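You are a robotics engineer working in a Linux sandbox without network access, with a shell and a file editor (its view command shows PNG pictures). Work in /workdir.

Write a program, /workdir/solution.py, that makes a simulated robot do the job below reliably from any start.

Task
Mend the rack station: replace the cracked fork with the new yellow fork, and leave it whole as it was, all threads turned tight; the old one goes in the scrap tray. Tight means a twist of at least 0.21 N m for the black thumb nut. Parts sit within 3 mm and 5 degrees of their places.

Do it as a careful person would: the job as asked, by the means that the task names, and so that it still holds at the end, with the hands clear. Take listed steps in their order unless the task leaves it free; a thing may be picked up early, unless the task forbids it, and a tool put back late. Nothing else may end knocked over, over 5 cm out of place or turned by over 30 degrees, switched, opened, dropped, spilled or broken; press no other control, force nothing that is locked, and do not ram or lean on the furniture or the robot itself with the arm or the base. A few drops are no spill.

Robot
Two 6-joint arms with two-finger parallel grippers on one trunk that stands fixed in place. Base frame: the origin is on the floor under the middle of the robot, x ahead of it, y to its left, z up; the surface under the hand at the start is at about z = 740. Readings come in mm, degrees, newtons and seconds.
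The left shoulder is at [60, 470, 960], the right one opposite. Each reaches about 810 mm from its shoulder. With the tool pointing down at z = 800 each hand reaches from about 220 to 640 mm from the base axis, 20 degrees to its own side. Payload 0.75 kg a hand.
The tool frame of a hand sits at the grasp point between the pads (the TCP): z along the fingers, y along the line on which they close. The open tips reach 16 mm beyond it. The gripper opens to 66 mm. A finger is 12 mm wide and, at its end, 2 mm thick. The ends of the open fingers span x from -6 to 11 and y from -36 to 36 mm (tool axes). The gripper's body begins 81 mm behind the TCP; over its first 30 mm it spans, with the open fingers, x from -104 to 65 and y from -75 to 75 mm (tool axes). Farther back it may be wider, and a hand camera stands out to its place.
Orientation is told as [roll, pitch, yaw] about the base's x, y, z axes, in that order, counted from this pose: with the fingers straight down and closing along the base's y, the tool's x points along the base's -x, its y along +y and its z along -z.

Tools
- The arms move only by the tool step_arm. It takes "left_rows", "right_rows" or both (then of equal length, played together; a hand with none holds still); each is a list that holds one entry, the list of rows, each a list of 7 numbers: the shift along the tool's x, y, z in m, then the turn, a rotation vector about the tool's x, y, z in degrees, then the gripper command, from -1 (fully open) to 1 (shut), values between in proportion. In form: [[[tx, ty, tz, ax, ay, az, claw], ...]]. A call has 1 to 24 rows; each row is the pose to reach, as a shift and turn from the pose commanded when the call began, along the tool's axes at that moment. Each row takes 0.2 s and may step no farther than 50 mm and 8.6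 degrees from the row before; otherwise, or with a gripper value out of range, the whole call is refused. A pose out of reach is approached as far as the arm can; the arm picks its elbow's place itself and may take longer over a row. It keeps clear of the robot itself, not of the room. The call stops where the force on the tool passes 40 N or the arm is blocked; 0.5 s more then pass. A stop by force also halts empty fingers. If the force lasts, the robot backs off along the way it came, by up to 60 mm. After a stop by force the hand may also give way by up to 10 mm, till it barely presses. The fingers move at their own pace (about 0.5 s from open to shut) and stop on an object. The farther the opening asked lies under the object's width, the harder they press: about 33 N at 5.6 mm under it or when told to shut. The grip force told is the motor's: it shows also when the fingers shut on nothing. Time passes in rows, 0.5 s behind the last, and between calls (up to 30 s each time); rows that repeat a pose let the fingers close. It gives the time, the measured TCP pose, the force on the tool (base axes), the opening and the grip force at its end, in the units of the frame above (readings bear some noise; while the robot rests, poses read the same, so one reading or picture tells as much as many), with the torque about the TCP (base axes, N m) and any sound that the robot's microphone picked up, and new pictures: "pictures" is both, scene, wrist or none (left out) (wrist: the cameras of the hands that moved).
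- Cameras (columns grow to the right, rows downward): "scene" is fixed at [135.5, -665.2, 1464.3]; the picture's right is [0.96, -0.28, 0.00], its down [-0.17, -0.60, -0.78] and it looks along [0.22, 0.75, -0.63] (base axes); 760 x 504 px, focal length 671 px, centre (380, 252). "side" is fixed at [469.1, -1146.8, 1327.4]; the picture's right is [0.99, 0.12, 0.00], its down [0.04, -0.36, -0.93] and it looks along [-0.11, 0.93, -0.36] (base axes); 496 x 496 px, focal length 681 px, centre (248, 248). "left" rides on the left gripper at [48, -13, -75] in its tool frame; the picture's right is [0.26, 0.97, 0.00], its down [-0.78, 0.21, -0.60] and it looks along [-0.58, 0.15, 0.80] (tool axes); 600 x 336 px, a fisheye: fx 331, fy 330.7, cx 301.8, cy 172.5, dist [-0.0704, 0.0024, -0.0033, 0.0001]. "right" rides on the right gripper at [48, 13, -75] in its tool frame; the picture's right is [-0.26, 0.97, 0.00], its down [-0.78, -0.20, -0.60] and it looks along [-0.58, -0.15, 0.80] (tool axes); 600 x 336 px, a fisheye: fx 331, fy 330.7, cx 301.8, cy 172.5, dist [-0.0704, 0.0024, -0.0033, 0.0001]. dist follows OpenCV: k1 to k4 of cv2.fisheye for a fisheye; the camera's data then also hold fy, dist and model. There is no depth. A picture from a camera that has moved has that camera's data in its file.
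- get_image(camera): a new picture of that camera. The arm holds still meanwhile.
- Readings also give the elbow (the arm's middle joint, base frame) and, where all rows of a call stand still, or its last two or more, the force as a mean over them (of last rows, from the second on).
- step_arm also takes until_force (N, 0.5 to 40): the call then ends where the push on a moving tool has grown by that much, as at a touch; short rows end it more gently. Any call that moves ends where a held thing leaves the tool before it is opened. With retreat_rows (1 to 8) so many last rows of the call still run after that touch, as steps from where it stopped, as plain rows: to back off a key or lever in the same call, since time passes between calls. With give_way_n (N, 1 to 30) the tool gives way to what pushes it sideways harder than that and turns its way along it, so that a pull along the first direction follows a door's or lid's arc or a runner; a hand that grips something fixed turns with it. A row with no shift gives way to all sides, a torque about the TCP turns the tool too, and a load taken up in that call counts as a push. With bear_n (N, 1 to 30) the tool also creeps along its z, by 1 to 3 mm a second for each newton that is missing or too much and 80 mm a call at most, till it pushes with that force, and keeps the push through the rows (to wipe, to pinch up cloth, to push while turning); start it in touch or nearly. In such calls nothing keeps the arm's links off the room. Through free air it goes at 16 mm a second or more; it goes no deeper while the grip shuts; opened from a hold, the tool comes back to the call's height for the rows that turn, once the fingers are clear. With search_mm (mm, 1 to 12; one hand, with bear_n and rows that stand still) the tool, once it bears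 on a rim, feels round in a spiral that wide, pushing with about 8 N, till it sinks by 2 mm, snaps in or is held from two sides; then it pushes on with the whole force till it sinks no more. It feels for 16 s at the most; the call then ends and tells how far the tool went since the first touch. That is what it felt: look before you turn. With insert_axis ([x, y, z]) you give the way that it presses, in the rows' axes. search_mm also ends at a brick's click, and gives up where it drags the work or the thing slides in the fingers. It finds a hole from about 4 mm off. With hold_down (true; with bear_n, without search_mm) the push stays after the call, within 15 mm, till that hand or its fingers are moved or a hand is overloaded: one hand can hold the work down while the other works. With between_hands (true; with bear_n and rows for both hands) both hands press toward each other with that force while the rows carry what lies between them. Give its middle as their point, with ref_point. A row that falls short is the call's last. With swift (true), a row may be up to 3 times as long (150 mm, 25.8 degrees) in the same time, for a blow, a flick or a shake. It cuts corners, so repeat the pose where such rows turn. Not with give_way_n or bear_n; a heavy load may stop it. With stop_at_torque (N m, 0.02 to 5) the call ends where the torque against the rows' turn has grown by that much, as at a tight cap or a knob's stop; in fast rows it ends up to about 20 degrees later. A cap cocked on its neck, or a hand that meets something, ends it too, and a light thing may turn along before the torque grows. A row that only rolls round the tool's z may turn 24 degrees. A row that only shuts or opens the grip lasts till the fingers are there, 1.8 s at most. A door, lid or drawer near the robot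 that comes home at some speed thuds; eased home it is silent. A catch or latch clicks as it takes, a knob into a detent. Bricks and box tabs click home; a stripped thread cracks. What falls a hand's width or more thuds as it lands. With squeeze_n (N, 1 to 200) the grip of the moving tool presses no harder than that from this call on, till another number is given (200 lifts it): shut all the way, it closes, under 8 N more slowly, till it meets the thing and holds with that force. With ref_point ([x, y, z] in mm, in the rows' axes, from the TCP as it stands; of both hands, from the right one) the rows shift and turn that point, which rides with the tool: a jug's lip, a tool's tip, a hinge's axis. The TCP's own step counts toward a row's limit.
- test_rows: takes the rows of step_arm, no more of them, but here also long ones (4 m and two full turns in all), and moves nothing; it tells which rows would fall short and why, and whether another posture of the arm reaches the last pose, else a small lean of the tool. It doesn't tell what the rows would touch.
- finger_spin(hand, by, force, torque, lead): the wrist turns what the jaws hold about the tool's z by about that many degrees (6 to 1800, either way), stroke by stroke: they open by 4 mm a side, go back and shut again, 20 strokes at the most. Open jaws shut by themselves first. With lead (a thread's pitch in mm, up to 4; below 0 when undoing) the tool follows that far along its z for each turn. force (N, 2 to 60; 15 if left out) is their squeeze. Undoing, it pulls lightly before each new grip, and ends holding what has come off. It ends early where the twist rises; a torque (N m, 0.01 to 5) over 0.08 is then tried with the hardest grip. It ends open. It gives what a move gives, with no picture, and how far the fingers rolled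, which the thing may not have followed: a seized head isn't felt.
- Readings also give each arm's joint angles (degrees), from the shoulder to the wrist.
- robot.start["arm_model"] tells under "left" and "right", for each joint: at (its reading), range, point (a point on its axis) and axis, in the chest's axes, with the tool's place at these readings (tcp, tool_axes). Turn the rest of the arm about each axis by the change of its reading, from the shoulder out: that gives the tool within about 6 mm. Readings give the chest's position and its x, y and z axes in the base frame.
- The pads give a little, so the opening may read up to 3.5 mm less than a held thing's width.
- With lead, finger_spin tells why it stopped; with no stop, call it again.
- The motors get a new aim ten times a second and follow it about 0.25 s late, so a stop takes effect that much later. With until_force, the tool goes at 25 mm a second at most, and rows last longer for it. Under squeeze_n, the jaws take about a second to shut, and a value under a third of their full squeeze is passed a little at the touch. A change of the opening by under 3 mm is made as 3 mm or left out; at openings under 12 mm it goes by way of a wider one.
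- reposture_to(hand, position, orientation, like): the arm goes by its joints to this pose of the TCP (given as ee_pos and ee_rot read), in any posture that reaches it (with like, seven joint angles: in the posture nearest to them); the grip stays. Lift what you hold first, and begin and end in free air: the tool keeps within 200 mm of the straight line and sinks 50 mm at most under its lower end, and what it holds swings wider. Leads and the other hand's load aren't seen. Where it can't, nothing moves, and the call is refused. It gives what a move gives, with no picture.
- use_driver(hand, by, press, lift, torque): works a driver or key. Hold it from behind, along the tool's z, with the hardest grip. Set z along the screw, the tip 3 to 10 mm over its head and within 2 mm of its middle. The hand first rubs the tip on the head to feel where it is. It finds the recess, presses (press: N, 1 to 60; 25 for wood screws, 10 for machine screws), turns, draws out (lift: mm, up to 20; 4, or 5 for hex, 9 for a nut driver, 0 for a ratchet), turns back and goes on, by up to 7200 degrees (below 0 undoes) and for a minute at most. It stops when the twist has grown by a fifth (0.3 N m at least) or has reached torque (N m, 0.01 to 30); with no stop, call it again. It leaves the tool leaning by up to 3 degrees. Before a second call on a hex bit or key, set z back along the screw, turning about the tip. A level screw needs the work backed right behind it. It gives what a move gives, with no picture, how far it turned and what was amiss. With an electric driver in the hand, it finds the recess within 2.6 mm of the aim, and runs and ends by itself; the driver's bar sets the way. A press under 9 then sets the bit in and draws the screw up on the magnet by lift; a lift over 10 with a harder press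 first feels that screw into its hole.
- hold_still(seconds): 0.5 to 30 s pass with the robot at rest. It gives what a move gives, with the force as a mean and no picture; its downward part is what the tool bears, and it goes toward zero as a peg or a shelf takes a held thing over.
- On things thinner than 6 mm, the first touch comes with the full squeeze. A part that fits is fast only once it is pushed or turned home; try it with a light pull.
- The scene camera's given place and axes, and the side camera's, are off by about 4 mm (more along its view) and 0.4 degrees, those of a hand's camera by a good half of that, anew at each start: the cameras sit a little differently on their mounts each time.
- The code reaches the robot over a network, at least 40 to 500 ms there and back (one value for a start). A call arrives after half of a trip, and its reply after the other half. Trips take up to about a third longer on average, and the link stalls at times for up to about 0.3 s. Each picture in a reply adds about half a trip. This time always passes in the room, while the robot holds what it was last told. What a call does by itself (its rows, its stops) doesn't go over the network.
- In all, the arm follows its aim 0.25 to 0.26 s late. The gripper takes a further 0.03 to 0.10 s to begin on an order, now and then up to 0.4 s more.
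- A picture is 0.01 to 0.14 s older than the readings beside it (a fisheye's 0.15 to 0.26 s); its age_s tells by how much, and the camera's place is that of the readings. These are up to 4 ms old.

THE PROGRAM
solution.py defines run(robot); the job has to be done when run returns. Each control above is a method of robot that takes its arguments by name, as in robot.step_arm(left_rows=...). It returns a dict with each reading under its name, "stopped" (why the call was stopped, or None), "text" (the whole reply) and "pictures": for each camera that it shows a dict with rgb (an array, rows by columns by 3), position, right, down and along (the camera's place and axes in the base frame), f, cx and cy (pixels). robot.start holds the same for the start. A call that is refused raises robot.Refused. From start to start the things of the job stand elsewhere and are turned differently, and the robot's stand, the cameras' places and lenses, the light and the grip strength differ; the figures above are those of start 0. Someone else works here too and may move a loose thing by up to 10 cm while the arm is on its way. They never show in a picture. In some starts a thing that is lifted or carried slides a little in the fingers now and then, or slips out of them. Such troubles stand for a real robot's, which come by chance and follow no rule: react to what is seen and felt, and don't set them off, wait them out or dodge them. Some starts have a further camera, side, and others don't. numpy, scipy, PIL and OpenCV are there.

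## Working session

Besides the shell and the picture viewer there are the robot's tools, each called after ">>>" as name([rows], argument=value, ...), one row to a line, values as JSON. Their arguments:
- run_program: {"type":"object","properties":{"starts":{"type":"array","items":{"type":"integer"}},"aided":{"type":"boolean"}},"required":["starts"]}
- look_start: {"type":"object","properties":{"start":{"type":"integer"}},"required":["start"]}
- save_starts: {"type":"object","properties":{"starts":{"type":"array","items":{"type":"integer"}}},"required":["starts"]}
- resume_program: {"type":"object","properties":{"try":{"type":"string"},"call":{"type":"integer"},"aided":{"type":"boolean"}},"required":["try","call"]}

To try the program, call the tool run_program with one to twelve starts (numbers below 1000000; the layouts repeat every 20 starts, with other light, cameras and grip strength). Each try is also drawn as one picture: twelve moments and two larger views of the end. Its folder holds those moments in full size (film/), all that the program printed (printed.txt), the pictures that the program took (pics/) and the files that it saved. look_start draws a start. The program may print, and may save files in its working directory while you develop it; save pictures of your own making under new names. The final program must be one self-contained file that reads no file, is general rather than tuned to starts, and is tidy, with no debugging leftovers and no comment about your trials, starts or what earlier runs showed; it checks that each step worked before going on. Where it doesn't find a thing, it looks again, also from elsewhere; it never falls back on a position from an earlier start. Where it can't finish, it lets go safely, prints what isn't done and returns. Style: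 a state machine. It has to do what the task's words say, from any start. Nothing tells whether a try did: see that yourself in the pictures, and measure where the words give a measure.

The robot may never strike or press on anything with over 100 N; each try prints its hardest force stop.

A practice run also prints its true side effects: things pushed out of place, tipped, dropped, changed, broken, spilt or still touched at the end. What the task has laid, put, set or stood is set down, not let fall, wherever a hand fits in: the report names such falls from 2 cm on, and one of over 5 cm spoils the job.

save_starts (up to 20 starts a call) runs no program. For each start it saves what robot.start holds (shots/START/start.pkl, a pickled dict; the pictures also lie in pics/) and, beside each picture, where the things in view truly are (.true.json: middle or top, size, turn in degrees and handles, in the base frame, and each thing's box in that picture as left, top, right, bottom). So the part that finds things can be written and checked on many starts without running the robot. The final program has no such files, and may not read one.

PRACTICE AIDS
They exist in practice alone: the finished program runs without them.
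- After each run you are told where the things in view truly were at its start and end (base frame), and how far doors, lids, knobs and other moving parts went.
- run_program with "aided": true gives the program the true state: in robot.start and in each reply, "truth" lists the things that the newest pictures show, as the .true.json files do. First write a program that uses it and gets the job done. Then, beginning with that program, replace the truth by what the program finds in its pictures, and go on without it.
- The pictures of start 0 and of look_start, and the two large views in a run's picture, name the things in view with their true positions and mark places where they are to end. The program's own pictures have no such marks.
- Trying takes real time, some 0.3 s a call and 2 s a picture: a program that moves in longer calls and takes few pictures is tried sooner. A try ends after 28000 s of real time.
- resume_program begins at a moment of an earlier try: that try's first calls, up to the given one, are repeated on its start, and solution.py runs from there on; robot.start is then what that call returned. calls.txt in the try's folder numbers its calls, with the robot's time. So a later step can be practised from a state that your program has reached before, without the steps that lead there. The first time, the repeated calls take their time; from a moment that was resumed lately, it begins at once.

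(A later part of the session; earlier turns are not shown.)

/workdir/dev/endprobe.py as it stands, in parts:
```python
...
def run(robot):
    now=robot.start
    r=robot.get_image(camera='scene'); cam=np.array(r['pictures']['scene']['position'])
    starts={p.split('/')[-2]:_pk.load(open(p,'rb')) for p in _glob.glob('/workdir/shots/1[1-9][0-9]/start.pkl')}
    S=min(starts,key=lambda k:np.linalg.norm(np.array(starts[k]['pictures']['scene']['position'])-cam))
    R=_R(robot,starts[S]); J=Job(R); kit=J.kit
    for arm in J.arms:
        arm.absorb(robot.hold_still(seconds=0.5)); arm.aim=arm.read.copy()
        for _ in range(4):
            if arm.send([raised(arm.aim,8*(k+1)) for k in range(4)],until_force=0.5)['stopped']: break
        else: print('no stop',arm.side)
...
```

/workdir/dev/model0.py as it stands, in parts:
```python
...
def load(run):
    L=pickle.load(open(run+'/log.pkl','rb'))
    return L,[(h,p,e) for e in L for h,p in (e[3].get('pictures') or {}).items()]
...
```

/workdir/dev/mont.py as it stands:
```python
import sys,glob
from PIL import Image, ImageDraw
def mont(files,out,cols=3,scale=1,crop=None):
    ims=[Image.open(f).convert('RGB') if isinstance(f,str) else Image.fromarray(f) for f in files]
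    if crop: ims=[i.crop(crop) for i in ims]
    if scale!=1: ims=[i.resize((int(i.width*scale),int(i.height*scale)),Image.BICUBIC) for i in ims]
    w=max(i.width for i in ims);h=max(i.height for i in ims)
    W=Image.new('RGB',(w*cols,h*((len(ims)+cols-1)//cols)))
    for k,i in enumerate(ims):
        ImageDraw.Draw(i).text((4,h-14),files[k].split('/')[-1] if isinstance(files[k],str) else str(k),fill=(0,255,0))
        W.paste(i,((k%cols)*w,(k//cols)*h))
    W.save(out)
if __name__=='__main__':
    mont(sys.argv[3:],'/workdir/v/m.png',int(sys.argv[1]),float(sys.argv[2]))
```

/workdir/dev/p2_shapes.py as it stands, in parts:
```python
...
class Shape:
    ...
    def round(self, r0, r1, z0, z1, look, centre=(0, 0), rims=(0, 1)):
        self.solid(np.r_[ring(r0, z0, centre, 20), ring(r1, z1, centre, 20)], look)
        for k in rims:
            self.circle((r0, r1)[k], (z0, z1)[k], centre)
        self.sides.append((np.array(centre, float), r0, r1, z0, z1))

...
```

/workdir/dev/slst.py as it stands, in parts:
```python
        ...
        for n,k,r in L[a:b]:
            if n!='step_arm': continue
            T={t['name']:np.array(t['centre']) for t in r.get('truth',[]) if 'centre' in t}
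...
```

>>> resume_program(try="058_start111", call=792)

```text
start 111: the program ran to its end; ended at 1844 s after 1 calls; force stops 0; side effects: none; picture: runs/070_start111/film.png
truly, at the start (base frame, mm): yellow fork middle [416.0, 124.0, 747.0], turned 19.0 degrees; clamp bar middle [405.0, -60.0, 830.0], turned -90.0 degrees; empty tool holder middle [345.0, -60.0, 831.0], turned -90.0 degrees; black thumb nut middle [405.0, -12.0, 845.0], turned -90.0 degrees; black thumb nut middle [405.0, -108.0, 845.0], turned -90.0 degrees; cracked fork middle [375.0, -60.0, 817.0], turned -90.0 degrees; fork scrap top [390.0, -260.0, 744.0], turned -90.0 degrees; scrap tray middle [390.0, -260.0, 752.0], turned -90.0 degrees; rack station leaflet middle [587.0, -60.0, 873.0], turned -90.0 degrees; long sanding strip middle [410.0, -430.0, 763.0], turned 0.0 degrees; flange disc middle [305.0, -430.0, 744.0], turned -90.0 degrees; long sanding strip middle [410.0, -468.0, 763.0], turned 0.0 degrees; long sanding strip middle [410.0, -506.0, 763.0], turned 0.0 degrees; long strip rack middle [410.0, -525.0, 747.0], turned -90.0 degrees; long sanding strip middle [410.0, -544.0, 763.0], turned 0.0 degrees; flange disc middle [305.0, -520.0, 744.0], turned -90.0 degrees
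truly, at the end (base frame, mm): yellow fork middle [375.0, -60.0, 817.0], turned -90.0 degrees; clamp bar middle [404.0, -61.0, 830.0], turned -90.0 degrees; empty tool holder middle [345.0, -60.0, 831.0], turned -91.0 degrees; black thumb nut middle [405.0, -12.0, 845.0], turned -89.0 degrees; black thumb nut middle [405.0, -108.0, 845.0], turned 3.0 degrees; cracked fork middle [388.0, -260.0, 751.0], turned -92.0 degrees; fork scrap top [390.0, -260.0, 744.0], turned -90.0 degrees; flange disc middle [305.0, -430.0, 744.0], turned -90.0 degrees; scrap tray middle [390.0, -260.0, 752.0], turned -90.0 degrees; long sanding strip middle [410.0, -430.0, 763.0], turned 0.0 degrees; long sanding strip middle [410.0, -468.0, 763.0], turned 0.0 degrees; flange disc middle [305.0, -520.0, 744.0], turned -90.0 degrees; long sanding strip middle [410.0, -506.0, 763.0], turned 0.0 degrees; long sanding strip middle [410.0, -544.0, 763.0], turned 0.0 degrees; long strip rack middle [410.0, -525.0, 747.0], turned -90.0 degrees; slotted hub middle [295.0, -610.0, 758.0], turned -90.0 degrees
```

```bash
cd /workdir && cp dev/final_058.py solution.py && cmp solution.py runs/058_start110/solution.py && echo same
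```

```text
same
```

```bash
cd /workdir && cat > dev/leaf.py <<'E'
import sys,glob,json,cv2,numpy as np
# shift (px) of the leaflet's print between film frames
for d in sorted(glob.glob('/workdir/runs/%s_start*'%sys.argv[1])):
    s=d.split('start')[-1]; fs=sorted(glob.glob(d+'/film/*.png')); ims=[cv2.imread(f,0) for f in fs]
    try: T=json.load(open('/workdir/shots/%s/pics/000_scene.true.json'%s))
    except Exception as e: print(s,'no truth'); continue
    T=T if isinstance(T,list) else T.get('things') or list(T.values())[0]
    b=[t for t in T if t['name']=='rack station leaflet']
    if not b: print(s,'not listed'); continue
    l,t,r,bo=[int(v) for v in b[0]['box']]
    m=np.zeros_like(ims[0]); m[max(t,0):bo,max(l,0):r]=255; m[cv2.dilate(ims[0],np.ones((9,9)))<190]=0
    p=cv2.goodFeaturesToTrack(ims[0],200,.02,4,mask=m); out=[]
    for im in ims[1:]:
        q,st,err=cv2.calcOpticalFlowPyrLK(ims[0],im,p,None,winSize=(11,11),maxLevel=1); ok=(st[:,0]==1)&(err[:,0]<9)
        out.append('%.1f'%np.median(np.linalg.norm((q-p)[ok,0],axis=1)) if ok.sum()>10 else '-')
    print(s,ims[0].shape,len(p),*out)
E
python dev/leaf.py 058; head -c 500 shots/111/pics/000_scene.true.json
```

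```text
110 (400, 640) 200 0.1 0.1 0.1 0.1 0.1 0.1 0.1 0.1 0.1 0.1 0.0
111 (400, 640) 200 - - - - - - - - - - 1.0
112 (400, 640) 200 - - - - - - - - - - -
113 (400, 640) 43 - - - - - - - - - - 0.0
114 not listed
115 (400, 640) 164 - 0.2 0.2 0.2 0.2 0.2 - 0.2 0.2 0.2 0.0
116 (400, 640) 68 - - - - - - - - - - 0.0
117 (400, 640) 136 - - - - - - - - - - -
118 (400, 640) 200 - 0.2 - - - - - - - - 0.0
119 (400, 640) 200 0.1 0.1 0.2 0.2 0.2 0.1 0.2 0.1 0.1 0.1 0.0
{"time_s": 0.0, "things": [{"name": "yellow fork", "centre": [416.0, 124.0, 747.0], "size": [56.0, 104.0, 14.0], "yaw": 19.0, "tilt": 0, "foot_top_z": [740.0, 754.0], "box": [175, 373, 247, 456]}, {"name": "clamp bar", "centre": [405.0, -60.0, 830.0], "size": [124.0, 24.0, 12.0], "yaw": -90.0, "tilt": 0, "foot_top_z": [824.0, 836.0], "box": [266, 257, 339, 321]}, {"name": "empty tool holder", "centre": [345.0, -60.0, 831.0], "size": [47.0, 42.0, 125.0], "yaw": -90.0, "tilt": 0, "foot_top_z": [76
```

```bash
cd /workdir && cat > dev/leaf.py <<'E'
import sys,glob,json,cv2,numpy as np
# shift (px) of the print on the leaflet between the first film frame and the later ones
sift=cv2.SIFT_create(); bf=cv2.BFMatcher()
for d in sorted(glob.glob('/workdir/runs/%s_start*'%sys.argv[1])):
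    s=d.split('start')[-1]; fs=sorted(glob.glob(d+'/film/*.png')); ims=[cv2.imread(f,0) for f in fs]
    white=cv2.morphologyEx((ims[0]>215).astype(np.uint8),cv2.MORPH_CLOSE,np.ones((25,25)))
    k0,d0=sift.detectAndCompute(ims[0],white); out=[]
    for im in ims[1:]:
        k,dd=sift.detectAndCompute(im,None); g=[a for a,b in bf.knnMatch(d0,dd,k=2) if a.distance<.6*b.distance]
        e=np.array([np.subtract(k[a.trainIdx].pt,k0[a.queryIdx].pt) for a in g]).reshape(-1,2); n=np.linalg.norm(e,axis=1); n=n[n<15]
        out.append('%.1f'%np.percentile(n,70) if len(n)>8 else '-')
    print(s,len(k0),*out,'| times',*[f.split('_')[-1][:-5] for f in fs[1:]] if len(sys.argv)>2 else '')
E
python dev/leaf.py 058 t; python dev/leaf.py 052;  python dev/leaf.py 057
```

```text
110 394 0.4 0.4 0.4 0.4 0.4 0.4 0.4 0.4 0.4 0.4 0.0 | times 64 100 160 254 352 551 717 885 1091 1277 1500
111 430 0.3 0.3 0.3 0.3 0.3 0.3 2.7 2.8 2.8 2.8 2.7 | times 70 106 175 277 430 605 845 1043 1288 1509 1843
112 346 0.4 0.4 0.4 0.4 0.4 0.4 0.4 0.5 0.4 0.4 0.2 | times 67 104 170 275 425 587 805 994 1231 1443 1763
113 66 0.4 0.4 0.3 0.5 0.4 0.5 0.4 0.4 0.4 0.4 0.1 | times 54 99 161 258 397 549 717 906 1119 1383 1669
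114 410 0.4 0.4 0.4 0.4 0.4 0.4 0.4 0.4 0.4 0.4 0.0 | times 61 111 163 230 319 493 687 853 999 1233 1414
115 321 0.4 0.4 0.4 0.4 0.4 0.4 0.4 0.4 0.4 0.4 0.0 | times 48 96 145 206 325 451 689 806 942 1163 1320
116 95 0.4 0.4 0.4 0.4 0.4 0.4 0.4 0.4 0.4 0.4 0.0 | times 60 102 163 276 438 605 835 1032 1276 1494 1769
117 249 0.4 0.4 0.4 0.4 0.4 0.4 0.4 0.4 0.4 0.4 0.1 | times 50 102 152 219 344 475 723 846 992 1225 1370
118 467 0.4 0.3 0.3 0.4 0.4 0.3 0.3 0.4 0.3 0.4 0.0 | times 80 115 185 266 408 564 849 997 1227 1441 1733
119 261 0.3 0.4 0.3 0.3 0.4 0.4 0.3 0.4 0.3 0.3 0.1 | times 61 97 158 227 376 534 772 907 1120 1310 1605
100 343 0.4 0.4 0.4 0.4 0.4 0.4 0.4 0.4 0.4 0.4 0.0 | times
101 429 0.4 0.3 0.4 0.3 0.3 0.4 0.4 0.3 0.4 0.3 0.0 | times
102 159 - 0.6 0.5 0.4 0.3 - 0.5 - - - 0.1 | times
103 283 0.4 0.4 0.4 0.4 0.4 0.4 0.4 0.4 0.4 0.4 0.1 | times
104 287 0.4 0.4 0.5 0.5 0.4 0.5 0.4 0.4 0.4 0.4 0.1 | times
105 403 0.4 0.4 0.3 0.4 0.4 0.4 0.3 0.3 0.4 0.4 0.0 | times
106 268 0.4 0.4 0.4 0.4 0.5 0.4 0.4 0.4 0.4 0.4 0.1 | times
107 386 0.3 0.4 0.3 0.3 0.4 0.4 0.3 0.4 0.4 0.3 0.1 | times
108 645 0.4 0.4 0.4 0.4 0.3 0.3 0.3 0.3 0.4 0.4 0.0 | times
109 345 0.3 0.3 0.4 0.4 0.5 0.5 0.4 0.4 0.4 0.4 0.0 | times
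71 334 0.4 0.4 0.4 0.4 0.4 0.4 0.4 0.4 0.4 0.4 0.0 | times
74 355 0.4 0.4 0.4 0.4 0.4 0.4 0.4 0.4 0.4 0.4 0.1 | times
78 224 0.4 0.4 0.4 0.4 0.4 0.4 0.4 0.4 0.4 0.4 0.0 | times
83 305 0.3 0.3 0.3 0.3 0.3 0.3 0.3 0.3 0.3 0.3 0.0 | times
92 228 0.2 0.3 0.3 0.2 0.2 0.2 0.2 0.3 0.2 0.2 0.1 | times
95 302 0.3 0.3 0.3 0.3 0.3 0.3 0.3 0.3 0.3 0.3 0.1 | times
```

```bash
cd /workdir && awk '$2>=600 && $2<=860' runs/058_start111/calls.txt | tr '\n' ';' | sed 's/step_arm/S/g; s/get_image/I/g; s/ s / /g'; echo; python - <<'E'
import glob,json,numpy as np
np.set_printoptions(precision=2,suppress=True)
for f in sorted(glob.glob('/workdir/runs/058_start111/pics/*.json')):
    n=int(f.split('/')[-1][:3])
    if 290<=n<=420:
        j=json.load(open(f)); print(f.split('/')[-1],np.array(j['position']).round(),np.array(j['along']))
E
cat dev/p6_room.py
```

```text
249 600.9 S;250 605.1 S;251 606.7 S;252 607.2 I;253 610.5 S;254 611.0 I;255 613.5 S;256 613.9 I;257 618.5 S;258 622.4 S;259 626.4 S;260 630.4 S;261 632.5 S;262 632.9 I;263 636.3 S;264 636.8 I;265 639.8 S;266 643.2 S;267 645.6 S;268 647.8 S;269 649.8 S;270 652.4 S;271 652.8 I;272 656.5 S;273 657.0 I;274 660.2 S;275 663.6 S;276 666.0 S;277 668.2 S;278 668.6 I;279 674.4 S;280 680.4 S;281 682.6 S;282 684.1 S;283 684.6 I;284 687.7 S;285 688.2 I;286 691.0 S;287 691.4 I;288 696.2 S;289 700.2 S;290 704.2 S;291 705.7 S;292 706.2 I;293 709.3 S;294 711.5 S;295 713.3 S;296 716.1 S;297 722.2 S;298 724.2 S;299 726.0 S;300 731.6 S;301 733.4 S;302 733.9 I;303 738.9 S;304 739.4 I;305 750.8 S;306 752.6 S;307 753.0 I;308 758.6 S;309 759.1 I;310 765.7 S;311 767.5 S;312 767.9 I;313 801.9 S;314 803.7 S;315 805.5 S;316 807.5 S;317 809.3 S;318 812.1 S;319 813.9 S;320 815.7 S;321 817.5 S;322 821.9 S;323 823.3 S;324 823.8 I;325 826.9 S;326 827.4 I;327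 830.3 S;328 830.7 I;329 833.1 S;330 833.5 I;331 836.6 S;332 838.6 S;333 840.5 S;334 842.9 S;335 844.9 S;336 846.7 S;337 849.1 S;338 850.9 S;339 852.7 S;340 854.5 S;341 856.5 S;342 858.9 S;
294_right.json [313. -40. 947.] [ 0.83 -0.17 -0.53]
296_right.json [312. -40. 903.] [ 0.83 -0.16 -0.53]
298_right.json [314. -40. 882.] [ 0.83 -0.16 -0.54]
304_right.json [313. -41. 884.] [ 0.83 -0.16 -0.54]
306_right.json [313. -40. 906.] [ 0.83 -0.16 -0.54]
314_right.json [ 327. -238.  870.] [ 0.83 -0.15 -0.54]
316_right.json [ 324. -240.  831.] [ 0.82 -0.18 -0.55]
321_right.json [ 327. -241.  852.] [ 0.82 -0.17 -0.54]
327_left.json [448.  64. 858.] [-0.41  0.84 -0.35]
329_left.json [451.  61. 817.] [-0.41  0.84 -0.35]
331_left.json [448.  61. 797.] [-0.41  0.84 -0.35]
336_left.json [448.  62. 797.] [-0.41  0.84 -0.35]
347_left.json [347.   1. 992.] [ 0.35  0.53 -0.77]
349_left.json [299. 178. 991.] [ 0.53 -0.29 -0.8 ]
353_left.json [418. 268. 847.] [-0.04 -0.89 -0.46]
355_left.json [266.  90. 848.] [ 0.91  0.12 -0.39]
358_left.json [524. 223. 844.] [-0.66 -0.59 -0.47]
371_left.json [443.  54. 865.] [-0.32  0.88 -0.36]
373_left.json [440.  55. 821.] [-0.31  0.88 -0.36]
375_left.json [441.  53. 801.] [-0.3   0.88 -0.36]
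377_left.json [442.  52. 801.] [-0.31  0.88 -0.36]
395_left.json [305. -77. 901.] [ 0.93  0.14 -0.33]
397_left.json [304. -76. 890.] [ 0.93  0.14 -0.34]
400_left.json [305. -77. 873.] [ 0.93  0.14 -0.34]
404_left.json [302. -76. 901.] [ 0.93  0.14 -0.34]
413_left.json [364.  84. 870.] [-0.34  0.83 -0.43]
415_left.json [366.  80. 822.] [-0.33  0.84 -0.43]
417_left.json [362.  82. 803.] [-0.33  0.84 -0.42]
# --------------------------------------------------------------------------
# The room that is left on the table
# --------------------------------------------------------------------------

CELL = 2.0
CELLS = grid(0, 900, -700, 700, CELL).reshape(450, 700, 3)
STAND_FRONT, STAND_TOP, STAND_BERTH = 180.0, 837.0, 66.0
CLUTTER_HEIGHT = 45.0
LEAFLET_HEIGHT, LEAFLET_SLOPE = 270.0, 1.4
UNSEEN_GROUND = np.full(CELLS.shape[:2], TABLE_Z + 200, np.float32)


def cells(points):
    index = np.round((points[..., :2] - CELLS[0, 0, :2]) / CELL).astype(int)
    return np.clip(index, 0, np.array(CELLS.shape[:2]) - 1)


def widened(image, margin):
    size = 2 * int(round(margin / CELL)) + 1
    return cv2.dilate(image, cv2.getStructuringElement(cv2.MORPH_ELLIPSE, (size, size)))


def tops(things):
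    """The height of the things over each cell, zero where there are none."""
    heights = np.zeros(CELLS.shape[:2], np.float32)
    hulls = [carry(at, hull) for shape, at in things for hull in shape.hulls]
    for hull in sorted(hulls, key=lambda hull: hull[:, 2].max()):
        cv2.fillConvexPoly(heights, cv2.convexHull(cells(hull)[:, ::-1].astype(np.int32)), float(hull[:, 2].max()))
    return heights


def bare_vote(view, camera, things):
    """For each cell: 1 where it shows as the plain top that the things stand on, -1 where not, 0 where it is hidden."""
    local = carry(inv(camera), CELLS)
    pixels = view.project(local)
    shown = view.inside(pixels) & (local[..., 2] > 0)
    shown[shown] = np.isinf(trace(seen_from(camera, things) + view.blockers, unit(local[shown]))[0])
    plain = shown & (sample(np.linalg.norm(np.dstack(view.gradients(1.5)), axis=2) / (view.light + 30), pixels) < 1.2)
    taken = tops(things)
    seeds = plain & (widened(taken, 45) > 0) & (widened(taken, 15) == 0)
    if seeds.sum() < 200:
        return np.zeros(shown.shape)
    colours = sample(cv2.GaussianBlur(view.planes, (0, 0), 1.5), pixels)
    usual = np.median(colours[seeds], axis=0)
    plain &= np.all(np.abs(colours - usual) < usual[0] * np.array([0.35, 0.09, 0.07]), axis=2)
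    return shown * (2.0 * joined(plain, seeds) - 1)


def joined(region, seeds):
    """The pieces of the region that hold a fair share of the seeds."""
    labels = cv2.connectedComponents(cv2.erode(region.astype(np.uint8), np.ones((3, 3))), connectivity=4)[1]
    votes = np.bincount(labels[seeds], minlength=labels.max() + 1)
    votes[0] = 0
    return widened((votes[labels] > 0.04 * seeds.sum()).astype(np.uint8), 4) > 0


def ground_heights(sights, things, station):
    """Heights to keep above: the table where it is bare, the leaflet behind the station, clutter elsewhere."""
    votes = np.array([bare_vote(view, camera, things) for view, camera in sights])
    under = widened(tops(things), 24) > 0
    bare = joined(under | (votes.max(0) > 0) & (votes.sum(0) >= 0), under)
    pieces, sizes = cv2.connectedComponentsWithStats((~bare).astype(np.uint8))[1:3]
    bare |= sizes[pieces, cv2.CC_STAT_AREA] < 150
    inward = CELL * cv2.distanceTransform((~bare).astype(np.uint8), cv2.DIST_L2, 5)
    behind = carry(inv(station), CELLS)[..., 0] > 40
    heights = TABLE_Z + ~bare * np.minimum(6 + LEAFLET_SLOPE * inward, np.where(behind, LEAFLET_HEIGHT, CLUTTER_HEIGHT))
    heights[CELLS[..., 0] < STAND_FRONT] = STAND_TOP
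    return heights.astype(np.float32)


def sheet(x0, x1, y0, y1, z, step):
    x, y = np.meshgrid(*(np.linspace(a, b, int((b - a) / step) + 2) for a, b in ((x0, x1), (y0, y1))))
    return np.c_[x.ravel(), y.ravel(), np.full(x.size, z)]


HAND_BODY = np.r_[sheet(-33, 33, -78, 78, -78, 14), sheet(40, 68, -28, 28, -72, 14), sheet(-126, -45, -28, 28, -83, 14)]
FINGER = np.concatenate([sheet(np.interp(-z, (-16, 16, 67), (-3, -12, -31)), np.interp(-z, (-16, 16, 67), (10, 15, 26)),
                               0, np.interp(-z, (-16, 16, 67), (2, 15, 33)), z, 7)
                         for z in (16, 8, 0, -8, -16, -26, -36, -50, -67)])


def finger_points(gap):
    points = FINGER + (0, gap / 2, 0)
    return np.r_[points, points * (1, -1, 1)]


class Relief:
    """The heights of everything on the table, to test hands and their loads against."""

    def __init__(self, ground, things):
        self.heights = {0: np.maximum(ground, tops(things))}

    def room(self, points, margin):
        """How far the points stay above everything within the margin around them."""
        if margin not in self.heights:
            self.heights[margin] = widened(self.heights[0], margin)
        index = cells(points)
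        return float(np.min(points[:, 2] - self.heights[margin][index[:, 0], index[:, 1]]))

    def admits(self, tool, gap, extra=0):
        """Whether a hand fits in at this pose, with some extra margin for its body."""
        return ((extra < 0 or tool[0, 3] > STAND_FRONT + STAND_BERTH)
                and self.room(carry(tool, HAND_BODY), 8 + extra) > 6 + extra / 2
                and self.room(carry(tool, finger_points(gap)), 4 if extra >= 0 else 2) > min(extra, 0))
```

```bash
cd /workdir && cat dev/base.py; python - <<'E'
import json
for t in json.load(open('/workdir/shots/111/pics/000_scene.true.json'))['things']:
    if 'leaflet' in t['name']: print(t)
E
P=runs/058_start111/pics; python dev/mont.py 4 0.62 $(for n in 321 327 331 336 347 349 353 355 358 371 375 377; do ls $P/${n}_*.png; done); sed -n '/^class Chain/,/^class Arm/p' dev/p5_arm.py; sed -n 1,40p dev/p5_arm.py | grep "="
```

```text
exec(open('/workdir/dev/model0.py').read()); exec(open('/workdir/dev/p3_parts.py').read()); exec(open('/workdir/dev/p5_arm.py').read())
def log(run):
    import glob
    return pickle.load(open(sorted(glob.glob('/workdir/runs/%s*/log.pkl'%run))[0],'rb'))
class Fake:
    def __init__(s,start): s.start=start
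def replay(L,side):
    """yields index, arm (absorbed), commanded joints"""
    a=Arm(Fake(L[0][2]),side)
    for i,(n,k,r) in enumerate(L):
        if n=='step_arm' and side+'_rows' in k:
            row=np.array(k[side+'_rows'][0][-1]); a.aim=a.aim@pose(row[:3]*1000,turn(row[3:6])); a.absorb(r)
            yield i,a,a.chain.solve(a.aim,a.joints),r
SEATS=dict(fork=(OLD_FORK,pose((0,0,70))),bar=(BAR,pose((0,0,84))),left=(NUT,pose((0,48,96))),right=(NUT,pose((0,-48,96))),holder=(HOLDER,pose((-60,0,28))))
def sights(L,verbose=False):
    """replays the KF; yields index, arm, view, seats, station pose, fit, correction"""
    tr={t['name']:t for t in L[0][2]['truth']}; c=tr['clamp bar']['centre']; S=upright(c[0],c[1],740)
    want=dict(fork=('cracked fork',(-30,0,77)),bar=('clamp bar',(0,0,90)),left=('black thumb nut',(0,48,105)),right=('black thumb nut',(0,-48,105)),holder=('empty tool holder',(-60,0,91)))
    seats=dict(SEATS); F=Fake(L[0][2]); arms={h:Arm(F,h) for h in ('left','right')}
    for i,(n,k,r) in enumerate(L):
        if 'left_ee_pos' in r:
            for a in arms.values(): a.absorb(r)
        if n=='get_image' and k['camera'] in arms:
            a=arms[k['camera']]; F.get_image=lambda camera:r
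            for key,(name,p) in want.items():
                d=[np.linalg.norm(t['centre']-carry(S,p)) for t in r['truth'] if t['name']==name]
                if key in seats and d and min(d)>1.8 and (name!='black thumb nut' or min(d)<60 or len(d)==2): del seats[key]
            v=a.look(); t0=a.tool; at,f=a.sight(v,[(BASE,pose())]+list(seats.values()),S,least=.35)
            yield i,a,v,dict(seats),S,f,between(t0,a.tool)
exec(open('/workdir/dev/p6_room.py').read())
def truths(things):
    d={t['name']:t for t in things}; r={}
    c=d['clamp bar']['centre']; r['S']=upright(c[0],c[1],740)
    t=d['yellow fork']; r['F']=upright(*t['centre'][:2],740,t['yaw']+90)@pose((30,0,0))
    t=d['scrap tray']; r['T']=upright(*t['centre'][:2],740,t['yaw']+90)
    return r
exec(open('/workdir/dev/p65_kit.py').read()); exec(open('/workdir/dev/p7_plan.py').read()); exec(open('/workdir/dev/p75_find.py').read())
def calls(run,side,a,b,src=None):
    """commanded vs measured, for calls a..b"""
    L=log(run); st=pickle.load(open(sorted(__import__('glob').glob('/workdir/runs/%s*/snaps.pkl'%run))[0],'rb'))['start']; arm=Arm(Fake(st),side); n0=min(i for i,e in enumerate(L) if e is not None)
    if n0: arm.aim=job_at(src or run,n0)[0].arms[side=='right'].aim
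    for i,e in enumerate(L):
        if e is None: continue
        n,k,r=e
        if n=='step_arm' and side+'_rows' in k:
            row=np.array(k[side+'_rows'][0][-1]); arm.aim=arm.aim@pose(row[:3]*1000,turn(row[3:6])); arm.absorb(r); aim=arm.aim
            if r['stopped'] or 'out of reach' in r['text']: arm.aim=arm.read
            if a<=i<=b: yield i,arm,aim,k,r
def job_at(run,call):
    """the Job as at the last snapshot before call, with the arms' readings of that call"""
    import glob
    g=dict(globals()); 
    if 'Job' not in g:
        exec(open('/workdir/dev/p8_job.py').read(),globals())
        src=open('/workdir/dev/rec.py').read(); import io as _io; globals().update(_io=_io,_pk=pickle)
        exec(src[src.index('def _objects'):src.index('def _state')],globals())
    old=pickle.load(open(sorted(glob.glob('/workdir/runs/%s*/snaps.pkl'%run))[0],'rb')); k=max(c for c in old['snaps'] if c<=call)
    F=Fake(old['start']); J=Job(F); _restore(J,old['snaps'][k][1]); L=log(run)
    for i in range(k+1,call+1):
        if 'left_ee_pos' in L[i][2]:
            for a in J.arms: a.absorb(L[i][2])
    F.get_image=lambda camera:L[call][2]
    return J,old['snaps'][k][0]
def tilt_of(a): return float(np.degrees(np.arccos(np.clip(abs(a[2, 2]), 0, 1))))
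{'name': 'rack station leaflet', 'centre': [587.0, -60.0, 873.0], 'size': [420.0, 193.0, 265.0], 'yaw': -90.0, 'tilt': 0, 'foot_top_z': [740.0, 1005.0], 'box': [8, 47, 350, 399]}
class Chain:
    """An arm's six joints."""

    def __init__(self, model, chest):
        used = [k for k, axis in enumerate(model["axis"]) if any(axis)]
        self.used = used
        self.rest = np.array(model["at"], float)[used]
        self.limits = np.array(model["range"], float)[used]
        self.limits[4, 0] = LEAST_WRIST_BEND
        self.axes = unit(np.array(model["axis"], float)[used] @ chest[:3, :3].T)
        self.points = carry(chest, np.array(model["point"], float)[used])
        u, _, v = np.linalg.svd(np.array(model["tool_axes"], float).T)
        self.tool = chest @ pose(model["tcp"], u @ v)
        self.shoulder = self.points[1]
        self.clockwise = np.sign(self.axes[5] @ self.tool[:3, 2])

    def forward(self, joints):
        """The tool's pose, and how it is nudged by a degree of each joint."""
        link = np.eye(4)
        axes, points = [], []
        for axis, point, swing in zip(self.axes, self.points, turn(self.axes * (joints - self.rest)[:, None])):
            axes.append(link[:3, :3] @ axis)
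            points.append(carry(link, point))
            link = link @ pose(point - swing @ point, swing)
        tool = link @ self.tool
        return tool, np.r_[np.radians(1) * np.cross(axes, tool[:3, 3] - points).T, np.array(axes).T]

    def seed(self, target):
        """Joint angles in the usual posture, with the shoulder and the wrist turned toward the target."""
        joints = self.rest.copy()
        before, after = self.tool[:2, 3] - self.shoulder[:2], target[:2, 3] - self.shoulder[:2]
        joints[0] += np.sign(self.axes[0][2]) * wrap(np.degrees(np.arctan2(*after[::-1]) - np.arctan2(*before[::-1])))
        joints[5] += self.clockwise * yaw_of(inv(self.forward(joints)[0]) @ target)
        return joints

    def solve(self, target, joints):
        joints = np.array(joints, float)
        wrist = target[:3, 3] - TOOL_LENGTH * target[:3, 2] - self.shoulder
        target = pose(-unit(wrist) * max(np.linalg.norm(wrist) - FULL_REACH, 0)) @ target
        for _ in range(40):
            tool, jacobian = self.forward(joints)
            miss = between(tool, target)
            if np.abs(miss).max() < 0.003:
                break
            step = np.linalg.solve(jacobian.T @ jacobian + 1e-5 * np.eye(6), jacobian.T @ miss)
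            joints += step * min(1, 15 / np.abs(step).max())
            joints[2] = max(joints[2], 14.0)
        return joints

    def stretch(self, tool):
        return np.linalg.norm(tool[:3, 3] - TOOL_LENGTH * tool[:3, 2] - self.shoulder)


class Arm:
TOOL_LENGTH = 199.75
FULL_REACH = 604.5
WRIST_REACH = 601.0
FULL_GAP = 66.0
PLAY = np.array([0.32, 0.8, 0.42, 0.09, 0.17, 0.36])
SAG = np.array([0.0, -0.03, -0.8, -0.1, 0.35, 0.0])
STRETCH_SAG = np.array([0.0, -0.36, 0.58, 0.0, -0.3, 0.0])
JOINT_MARGIN = np.array([5.0, 5.0, 5.0, 5.0, 5.0, 9.0])
LEAST_WRIST_BEND = 11.0
SOFT_LANDING = (8, 15, 15, 12, 9, 6, 4, 3, 2, 1.5, 1, 0.5, 0.2, 0, 0)
TIPS = pose((0, 0, 13))
WANDER = np.array([1.0, 1.0, 1.0, 0.4, 0.4, 0.4])
MOUNT_DOUBT = spread(2, 2, 2.5, 0.25, 0.25, 0.25)
        used = [k for k, axis in enumerate(model["axis"]) if any(axis)]
        self.used = used
        self.rest = np.array(model["at"], float)[used]
        self.limits = np.array(model["range"], float)[used]
        self.limits[4, 0] = LEAST_WRIST_BEND
        self.axes = unit(np.array(model["axis"], float)[used] @ chest[:3, :3].T)
        self.points = carry(chest, np.array(model["point"], float)[used])
        u, _, v = np.linalg.svd(np.array(model["tool_axes"], float).T)
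        self.tool = chest @ pose(model["tcp"], u @ v)
        self.shoulder = self.points[1]
        self.clockwise = np.sign(self.axes[5] @ self.tool[:3, 2])
        link = np.eye(4)
        axes, points = [], []
```

View /workdir/v/m.png

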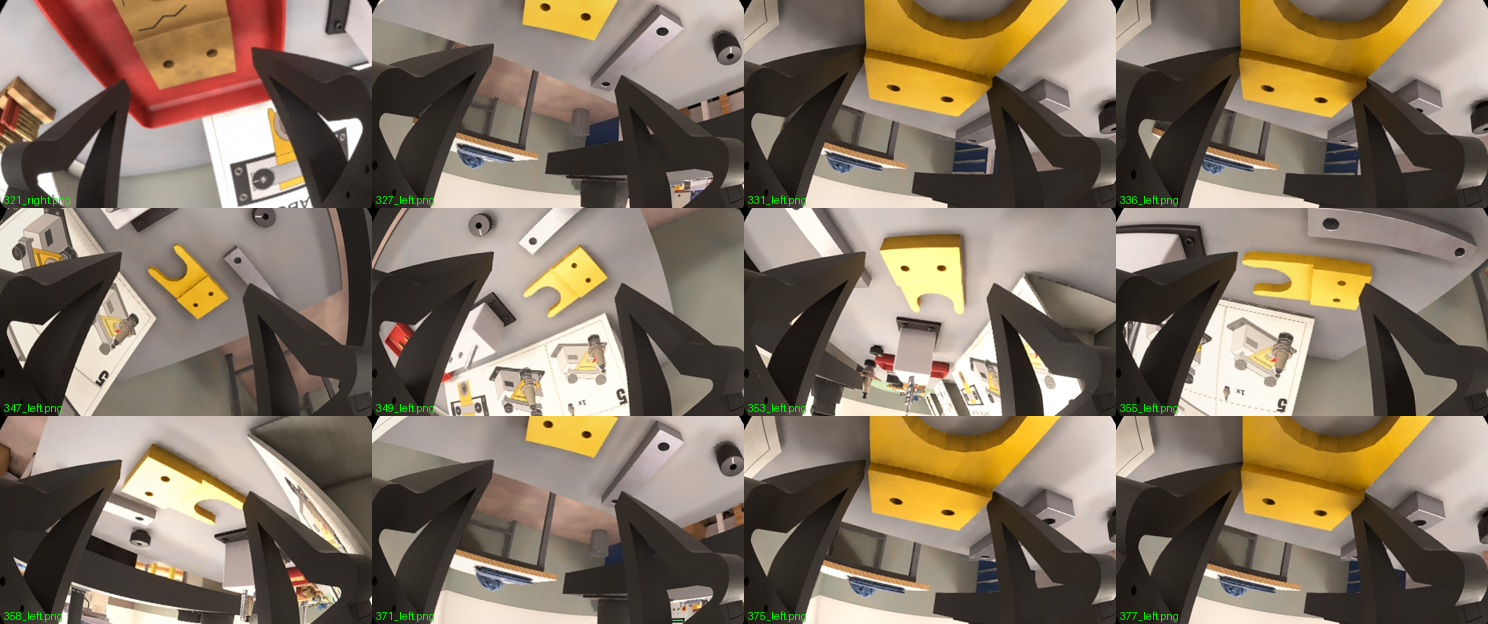

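```bash
cd /workdir && cat > solution.py <<'E'
def run(robot):
    for cam in ("scene", "left"):
        r = robot.get_image(camera=cam)
        print([(t["centre"], t["yaw"]) for t in r["truth"] if "leaflet" in t["name"]], robot.start.get("left_ee_pos"))
E
python - <<'E'
import cv2,numpy as np,glob,json
ims=[]
for s in (71,74,78,83,92,95):
    g=cv2.imread(f'/workdir/runs/057_start{s}/ground.png')
    T=json.load(open(f'/workdir/shots/{s%20}/pics/000_scene.true.json'))['things']
    b=[t for t in T if t['name']=='clamp bar'][0]['centre']; cx,cy=b[0]+182,b[1]
    def px(x,y): return int(699-(y+700)/2),int(449-x/2)
    cv2.rectangle(g,px(cx-96,cy-210),px(cx+96,cy+210),(0,0,255),1); cv2.putText(g,str(s),(5,20),0,.7,(0,255,0),2)
    ims.append(g[50:400,100:600])
cv2.imwrite('/workdir/v/m.png',np.vstack([np.hstack(ims[:3]),np.hstack(ims[3:])]))
E
```

```text
(no output)
```

View /workdir/v/m.png

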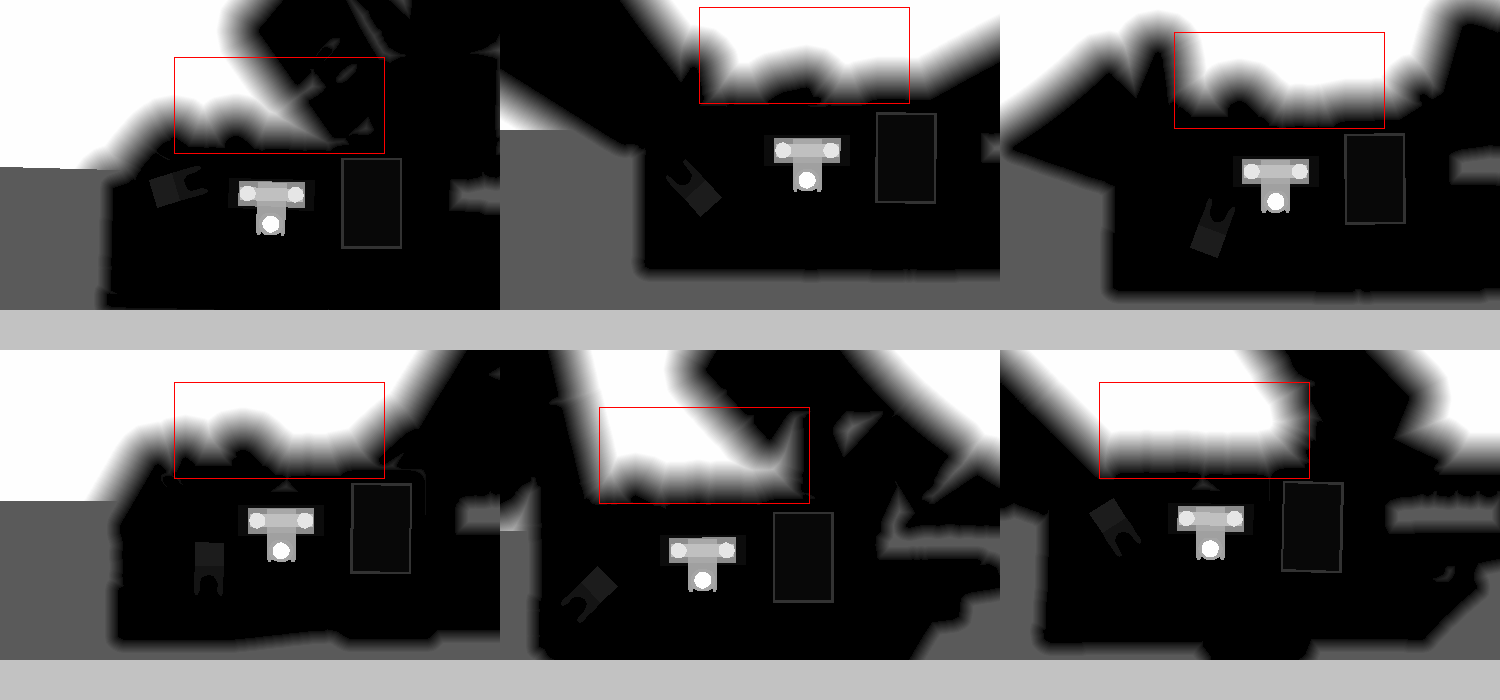

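>>> resume_program(try="058_start111", call=309, aided=true)

```text
start 111: the program ran to its end; ended at 761 s after 2 calls; force stops 0; side effects: none; picture: runs/071_start111/film.png
truly, at the start (base frame, mm): yellow fork middle [416.0, 124.0, 747.0], turned 19.0 degrees; clamp bar middle [405.0, -60.0, 830.0], turned -90.0 degrees; empty tool holder middle [345.0, -60.0, 831.0], turned -90.0 degrees; black thumb nut middle [405.0, -12.0, 845.0], turned -90.0 degrees; black thumb nut middle [405.0, -108.0, 845.0], turned -90.0 degrees; cracked fork middle [375.0, -60.0, 817.0], turned -90.0 degrees; fork scrap top [390.0, -260.0, 744.0], turned -90.0 degrees; scrap tray middle [390.0, -260.0, 752.0], turned -90.0 degrees; rack station leaflet middle [587.0, -60.0, 873.0], turned -90.0 degrees; long sanding strip middle [410.0, -430.0, 763.0], turned 0.0 degrees; flange disc middle [305.0, -430.0, 744.0], turned -90.0 degrees; long sanding strip middle [410.0, -468.0, 763.0], turned 0.0 degrees; long sanding strip middle [410.0, -506.0, 763.0], turned 0.0 degrees; long strip rack middle [410.0, -525.0, 747.0], turned -90.0 degrees; long sanding strip middle [410.0, -544.0, 763.0], turned 0.0 degrees; flange disc middle [305.0, -520.0, 744.0], turned -90.0 degrees
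truly, at the end (base frame, mm): yellow fork middle [416.0, 120.0, 747.0], turned 12.0 degrees; clamp bar middle [330.0, 166.0, 746.0], turned 105.0 degrees; empty tool holder middle [255.0, -342.0, 802.0], turned -91.0 degrees; black thumb nut middle [286.0, 77.0, 749.0], turned -21.0 degrees; black thumb nut middle [315.0, -148.0, 749.0], turned -42.0 degrees; cracked fork middle [388.0, -260.0, 751.0], turned -92.0 degrees; fork scrap top [390.0, -260.0, 744.0], turned -90.0 degrees; rack station leaflet middle [587.0, -60.0, 873.0], turned -90.0 degrees; flange disc middle [305.0, -430.0, 744.0], turned -90.0 degrees; scrap tray middle [390.0, -260.0, 752.0], turned -90.0 degrees; long sanding strip middle [410.0, -430.0, 763.0], turned 0.0 degrees; long sanding strip middle [410.0, -468.0, 763.0], turned 0.0 degrees; flange disc middle [305.0, -520.0, 744.0], turned -90.0 degrees; long sanding strip middle [410.0, -506.0, 763.0], turned 0.0 degrees; long sanding strip middle [410.0, -544.0, 763.0], turned 0.0 degrees; long strip rack middle [410.0, -525.0, 747.0], turned -90.0 degrees
[([587.0, -60.0, 873.0], -90.0)] [345.0, 100.0, 807.8]
[([587.0, -60.0, 873.0], -90.0)] [345.0, 100.0, 807.8]
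```

>>> resume_program(try="058_start111", call=312, aided=true)

```text
start 111: the program ran to its end; ended at 770 s after 2 calls; force stops 0; side effects: fork leaflet is still touched; picture: runs/072_start111/film.png
truly, at the start (base frame, mm): yellow fork middle [416.0, 124.0, 747.0], turned 19.0 degrees; clamp bar middle [405.0, -60.0, 830.0], turned -90.0 degrees; empty tool holder middle [345.0, -60.0, 831.0], turned -90.0 degrees; black thumb nut middle [405.0, -12.0, 845.0], turned -90.0 degrees; black thumb nut middle [405.0, -108.0, 845.0], turned -90.0 degrees; cracked fork middle [375.0, -60.0, 817.0], turned -90.0 degrees; fork scrap top [390.0, -260.0, 744.0], turned -90.0 degrees; scrap tray middle [390.0, -260.0, 752.0], turned -90.0 degrees; rack station leaflet middle [587.0, -60.0, 873.0], turned -90.0 degrees; long sanding strip middle [410.0, -430.0, 763.0], turned 0.0 degrees; flange disc middle [305.0, -430.0, 744.0], turned -90.0 degrees; long sanding strip middle [410.0, -468.0, 763.0], turned 0.0 degrees; long sanding strip middle [410.0, -506.0, 763.0], turned 0.0 degrees; long strip rack middle [410.0, -525.0, 747.0], turned -90.0 degrees; long sanding strip middle [410.0, -544.0, 763.0], turned 0.0 degrees; flange disc middle [305.0, -520.0, 744.0], turned -90.0 degrees
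truly, at the end (base frame, mm): yellow fork middle [416.0, 120.0, 747.0], turned 12.0 degrees; clamp bar middle [330.0, 166.0, 746.0], turned 105.0 degrees; empty tool holder middle [255.0, -342.0, 802.0], turned -91.0 degrees; black thumb nut middle [286.0, 77.0, 749.0], turned -21.0 degrees; black thumb nut middle [315.0, -148.0, 749.0], turned -42.0 degrees; cracked fork middle [388.0, -260.0, 751.0], turned -92.0 degrees; fork scrap top [390.0, -260.0, 744.0], turned -90.0 degrees; rack station leaflet middle [587.0, -60.0, 873.0], turned -90.0 degrees; flange disc middle [305.0, -430.0, 744.0], turned -90.0 degrees; scrap tray middle [390.0, -260.0, 752.0], turned -90.0 degrees; long sanding strip middle [410.0, -430.0, 763.0], turned 0.0 degrees; long sanding strip middle [410.0, -468.0, 763.0], turned 0.0 degrees; flange disc middle [305.0, -520.0, 744.0], turned -90.0 degrees; long sanding strip middle [410.0, -506.0, 763.0], turned 0.0 degrees; long sanding strip middle [410.0, -544.0, 763.0], turned 0.0 degrees; long strip rack middle [410.0, -525.0, 747.0], turned -90.0 degrees
[([587.0, -60.0, 873.0], -90.0)] [465.6, 172.6, 796.8]
[([587.0, -60.0, 873.0], -90.0)] [465.6, 172.6, 796.8]
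```

```bash
cd /workdir && cp dev/final_058.py solution.py
```

```text
(no output)
```

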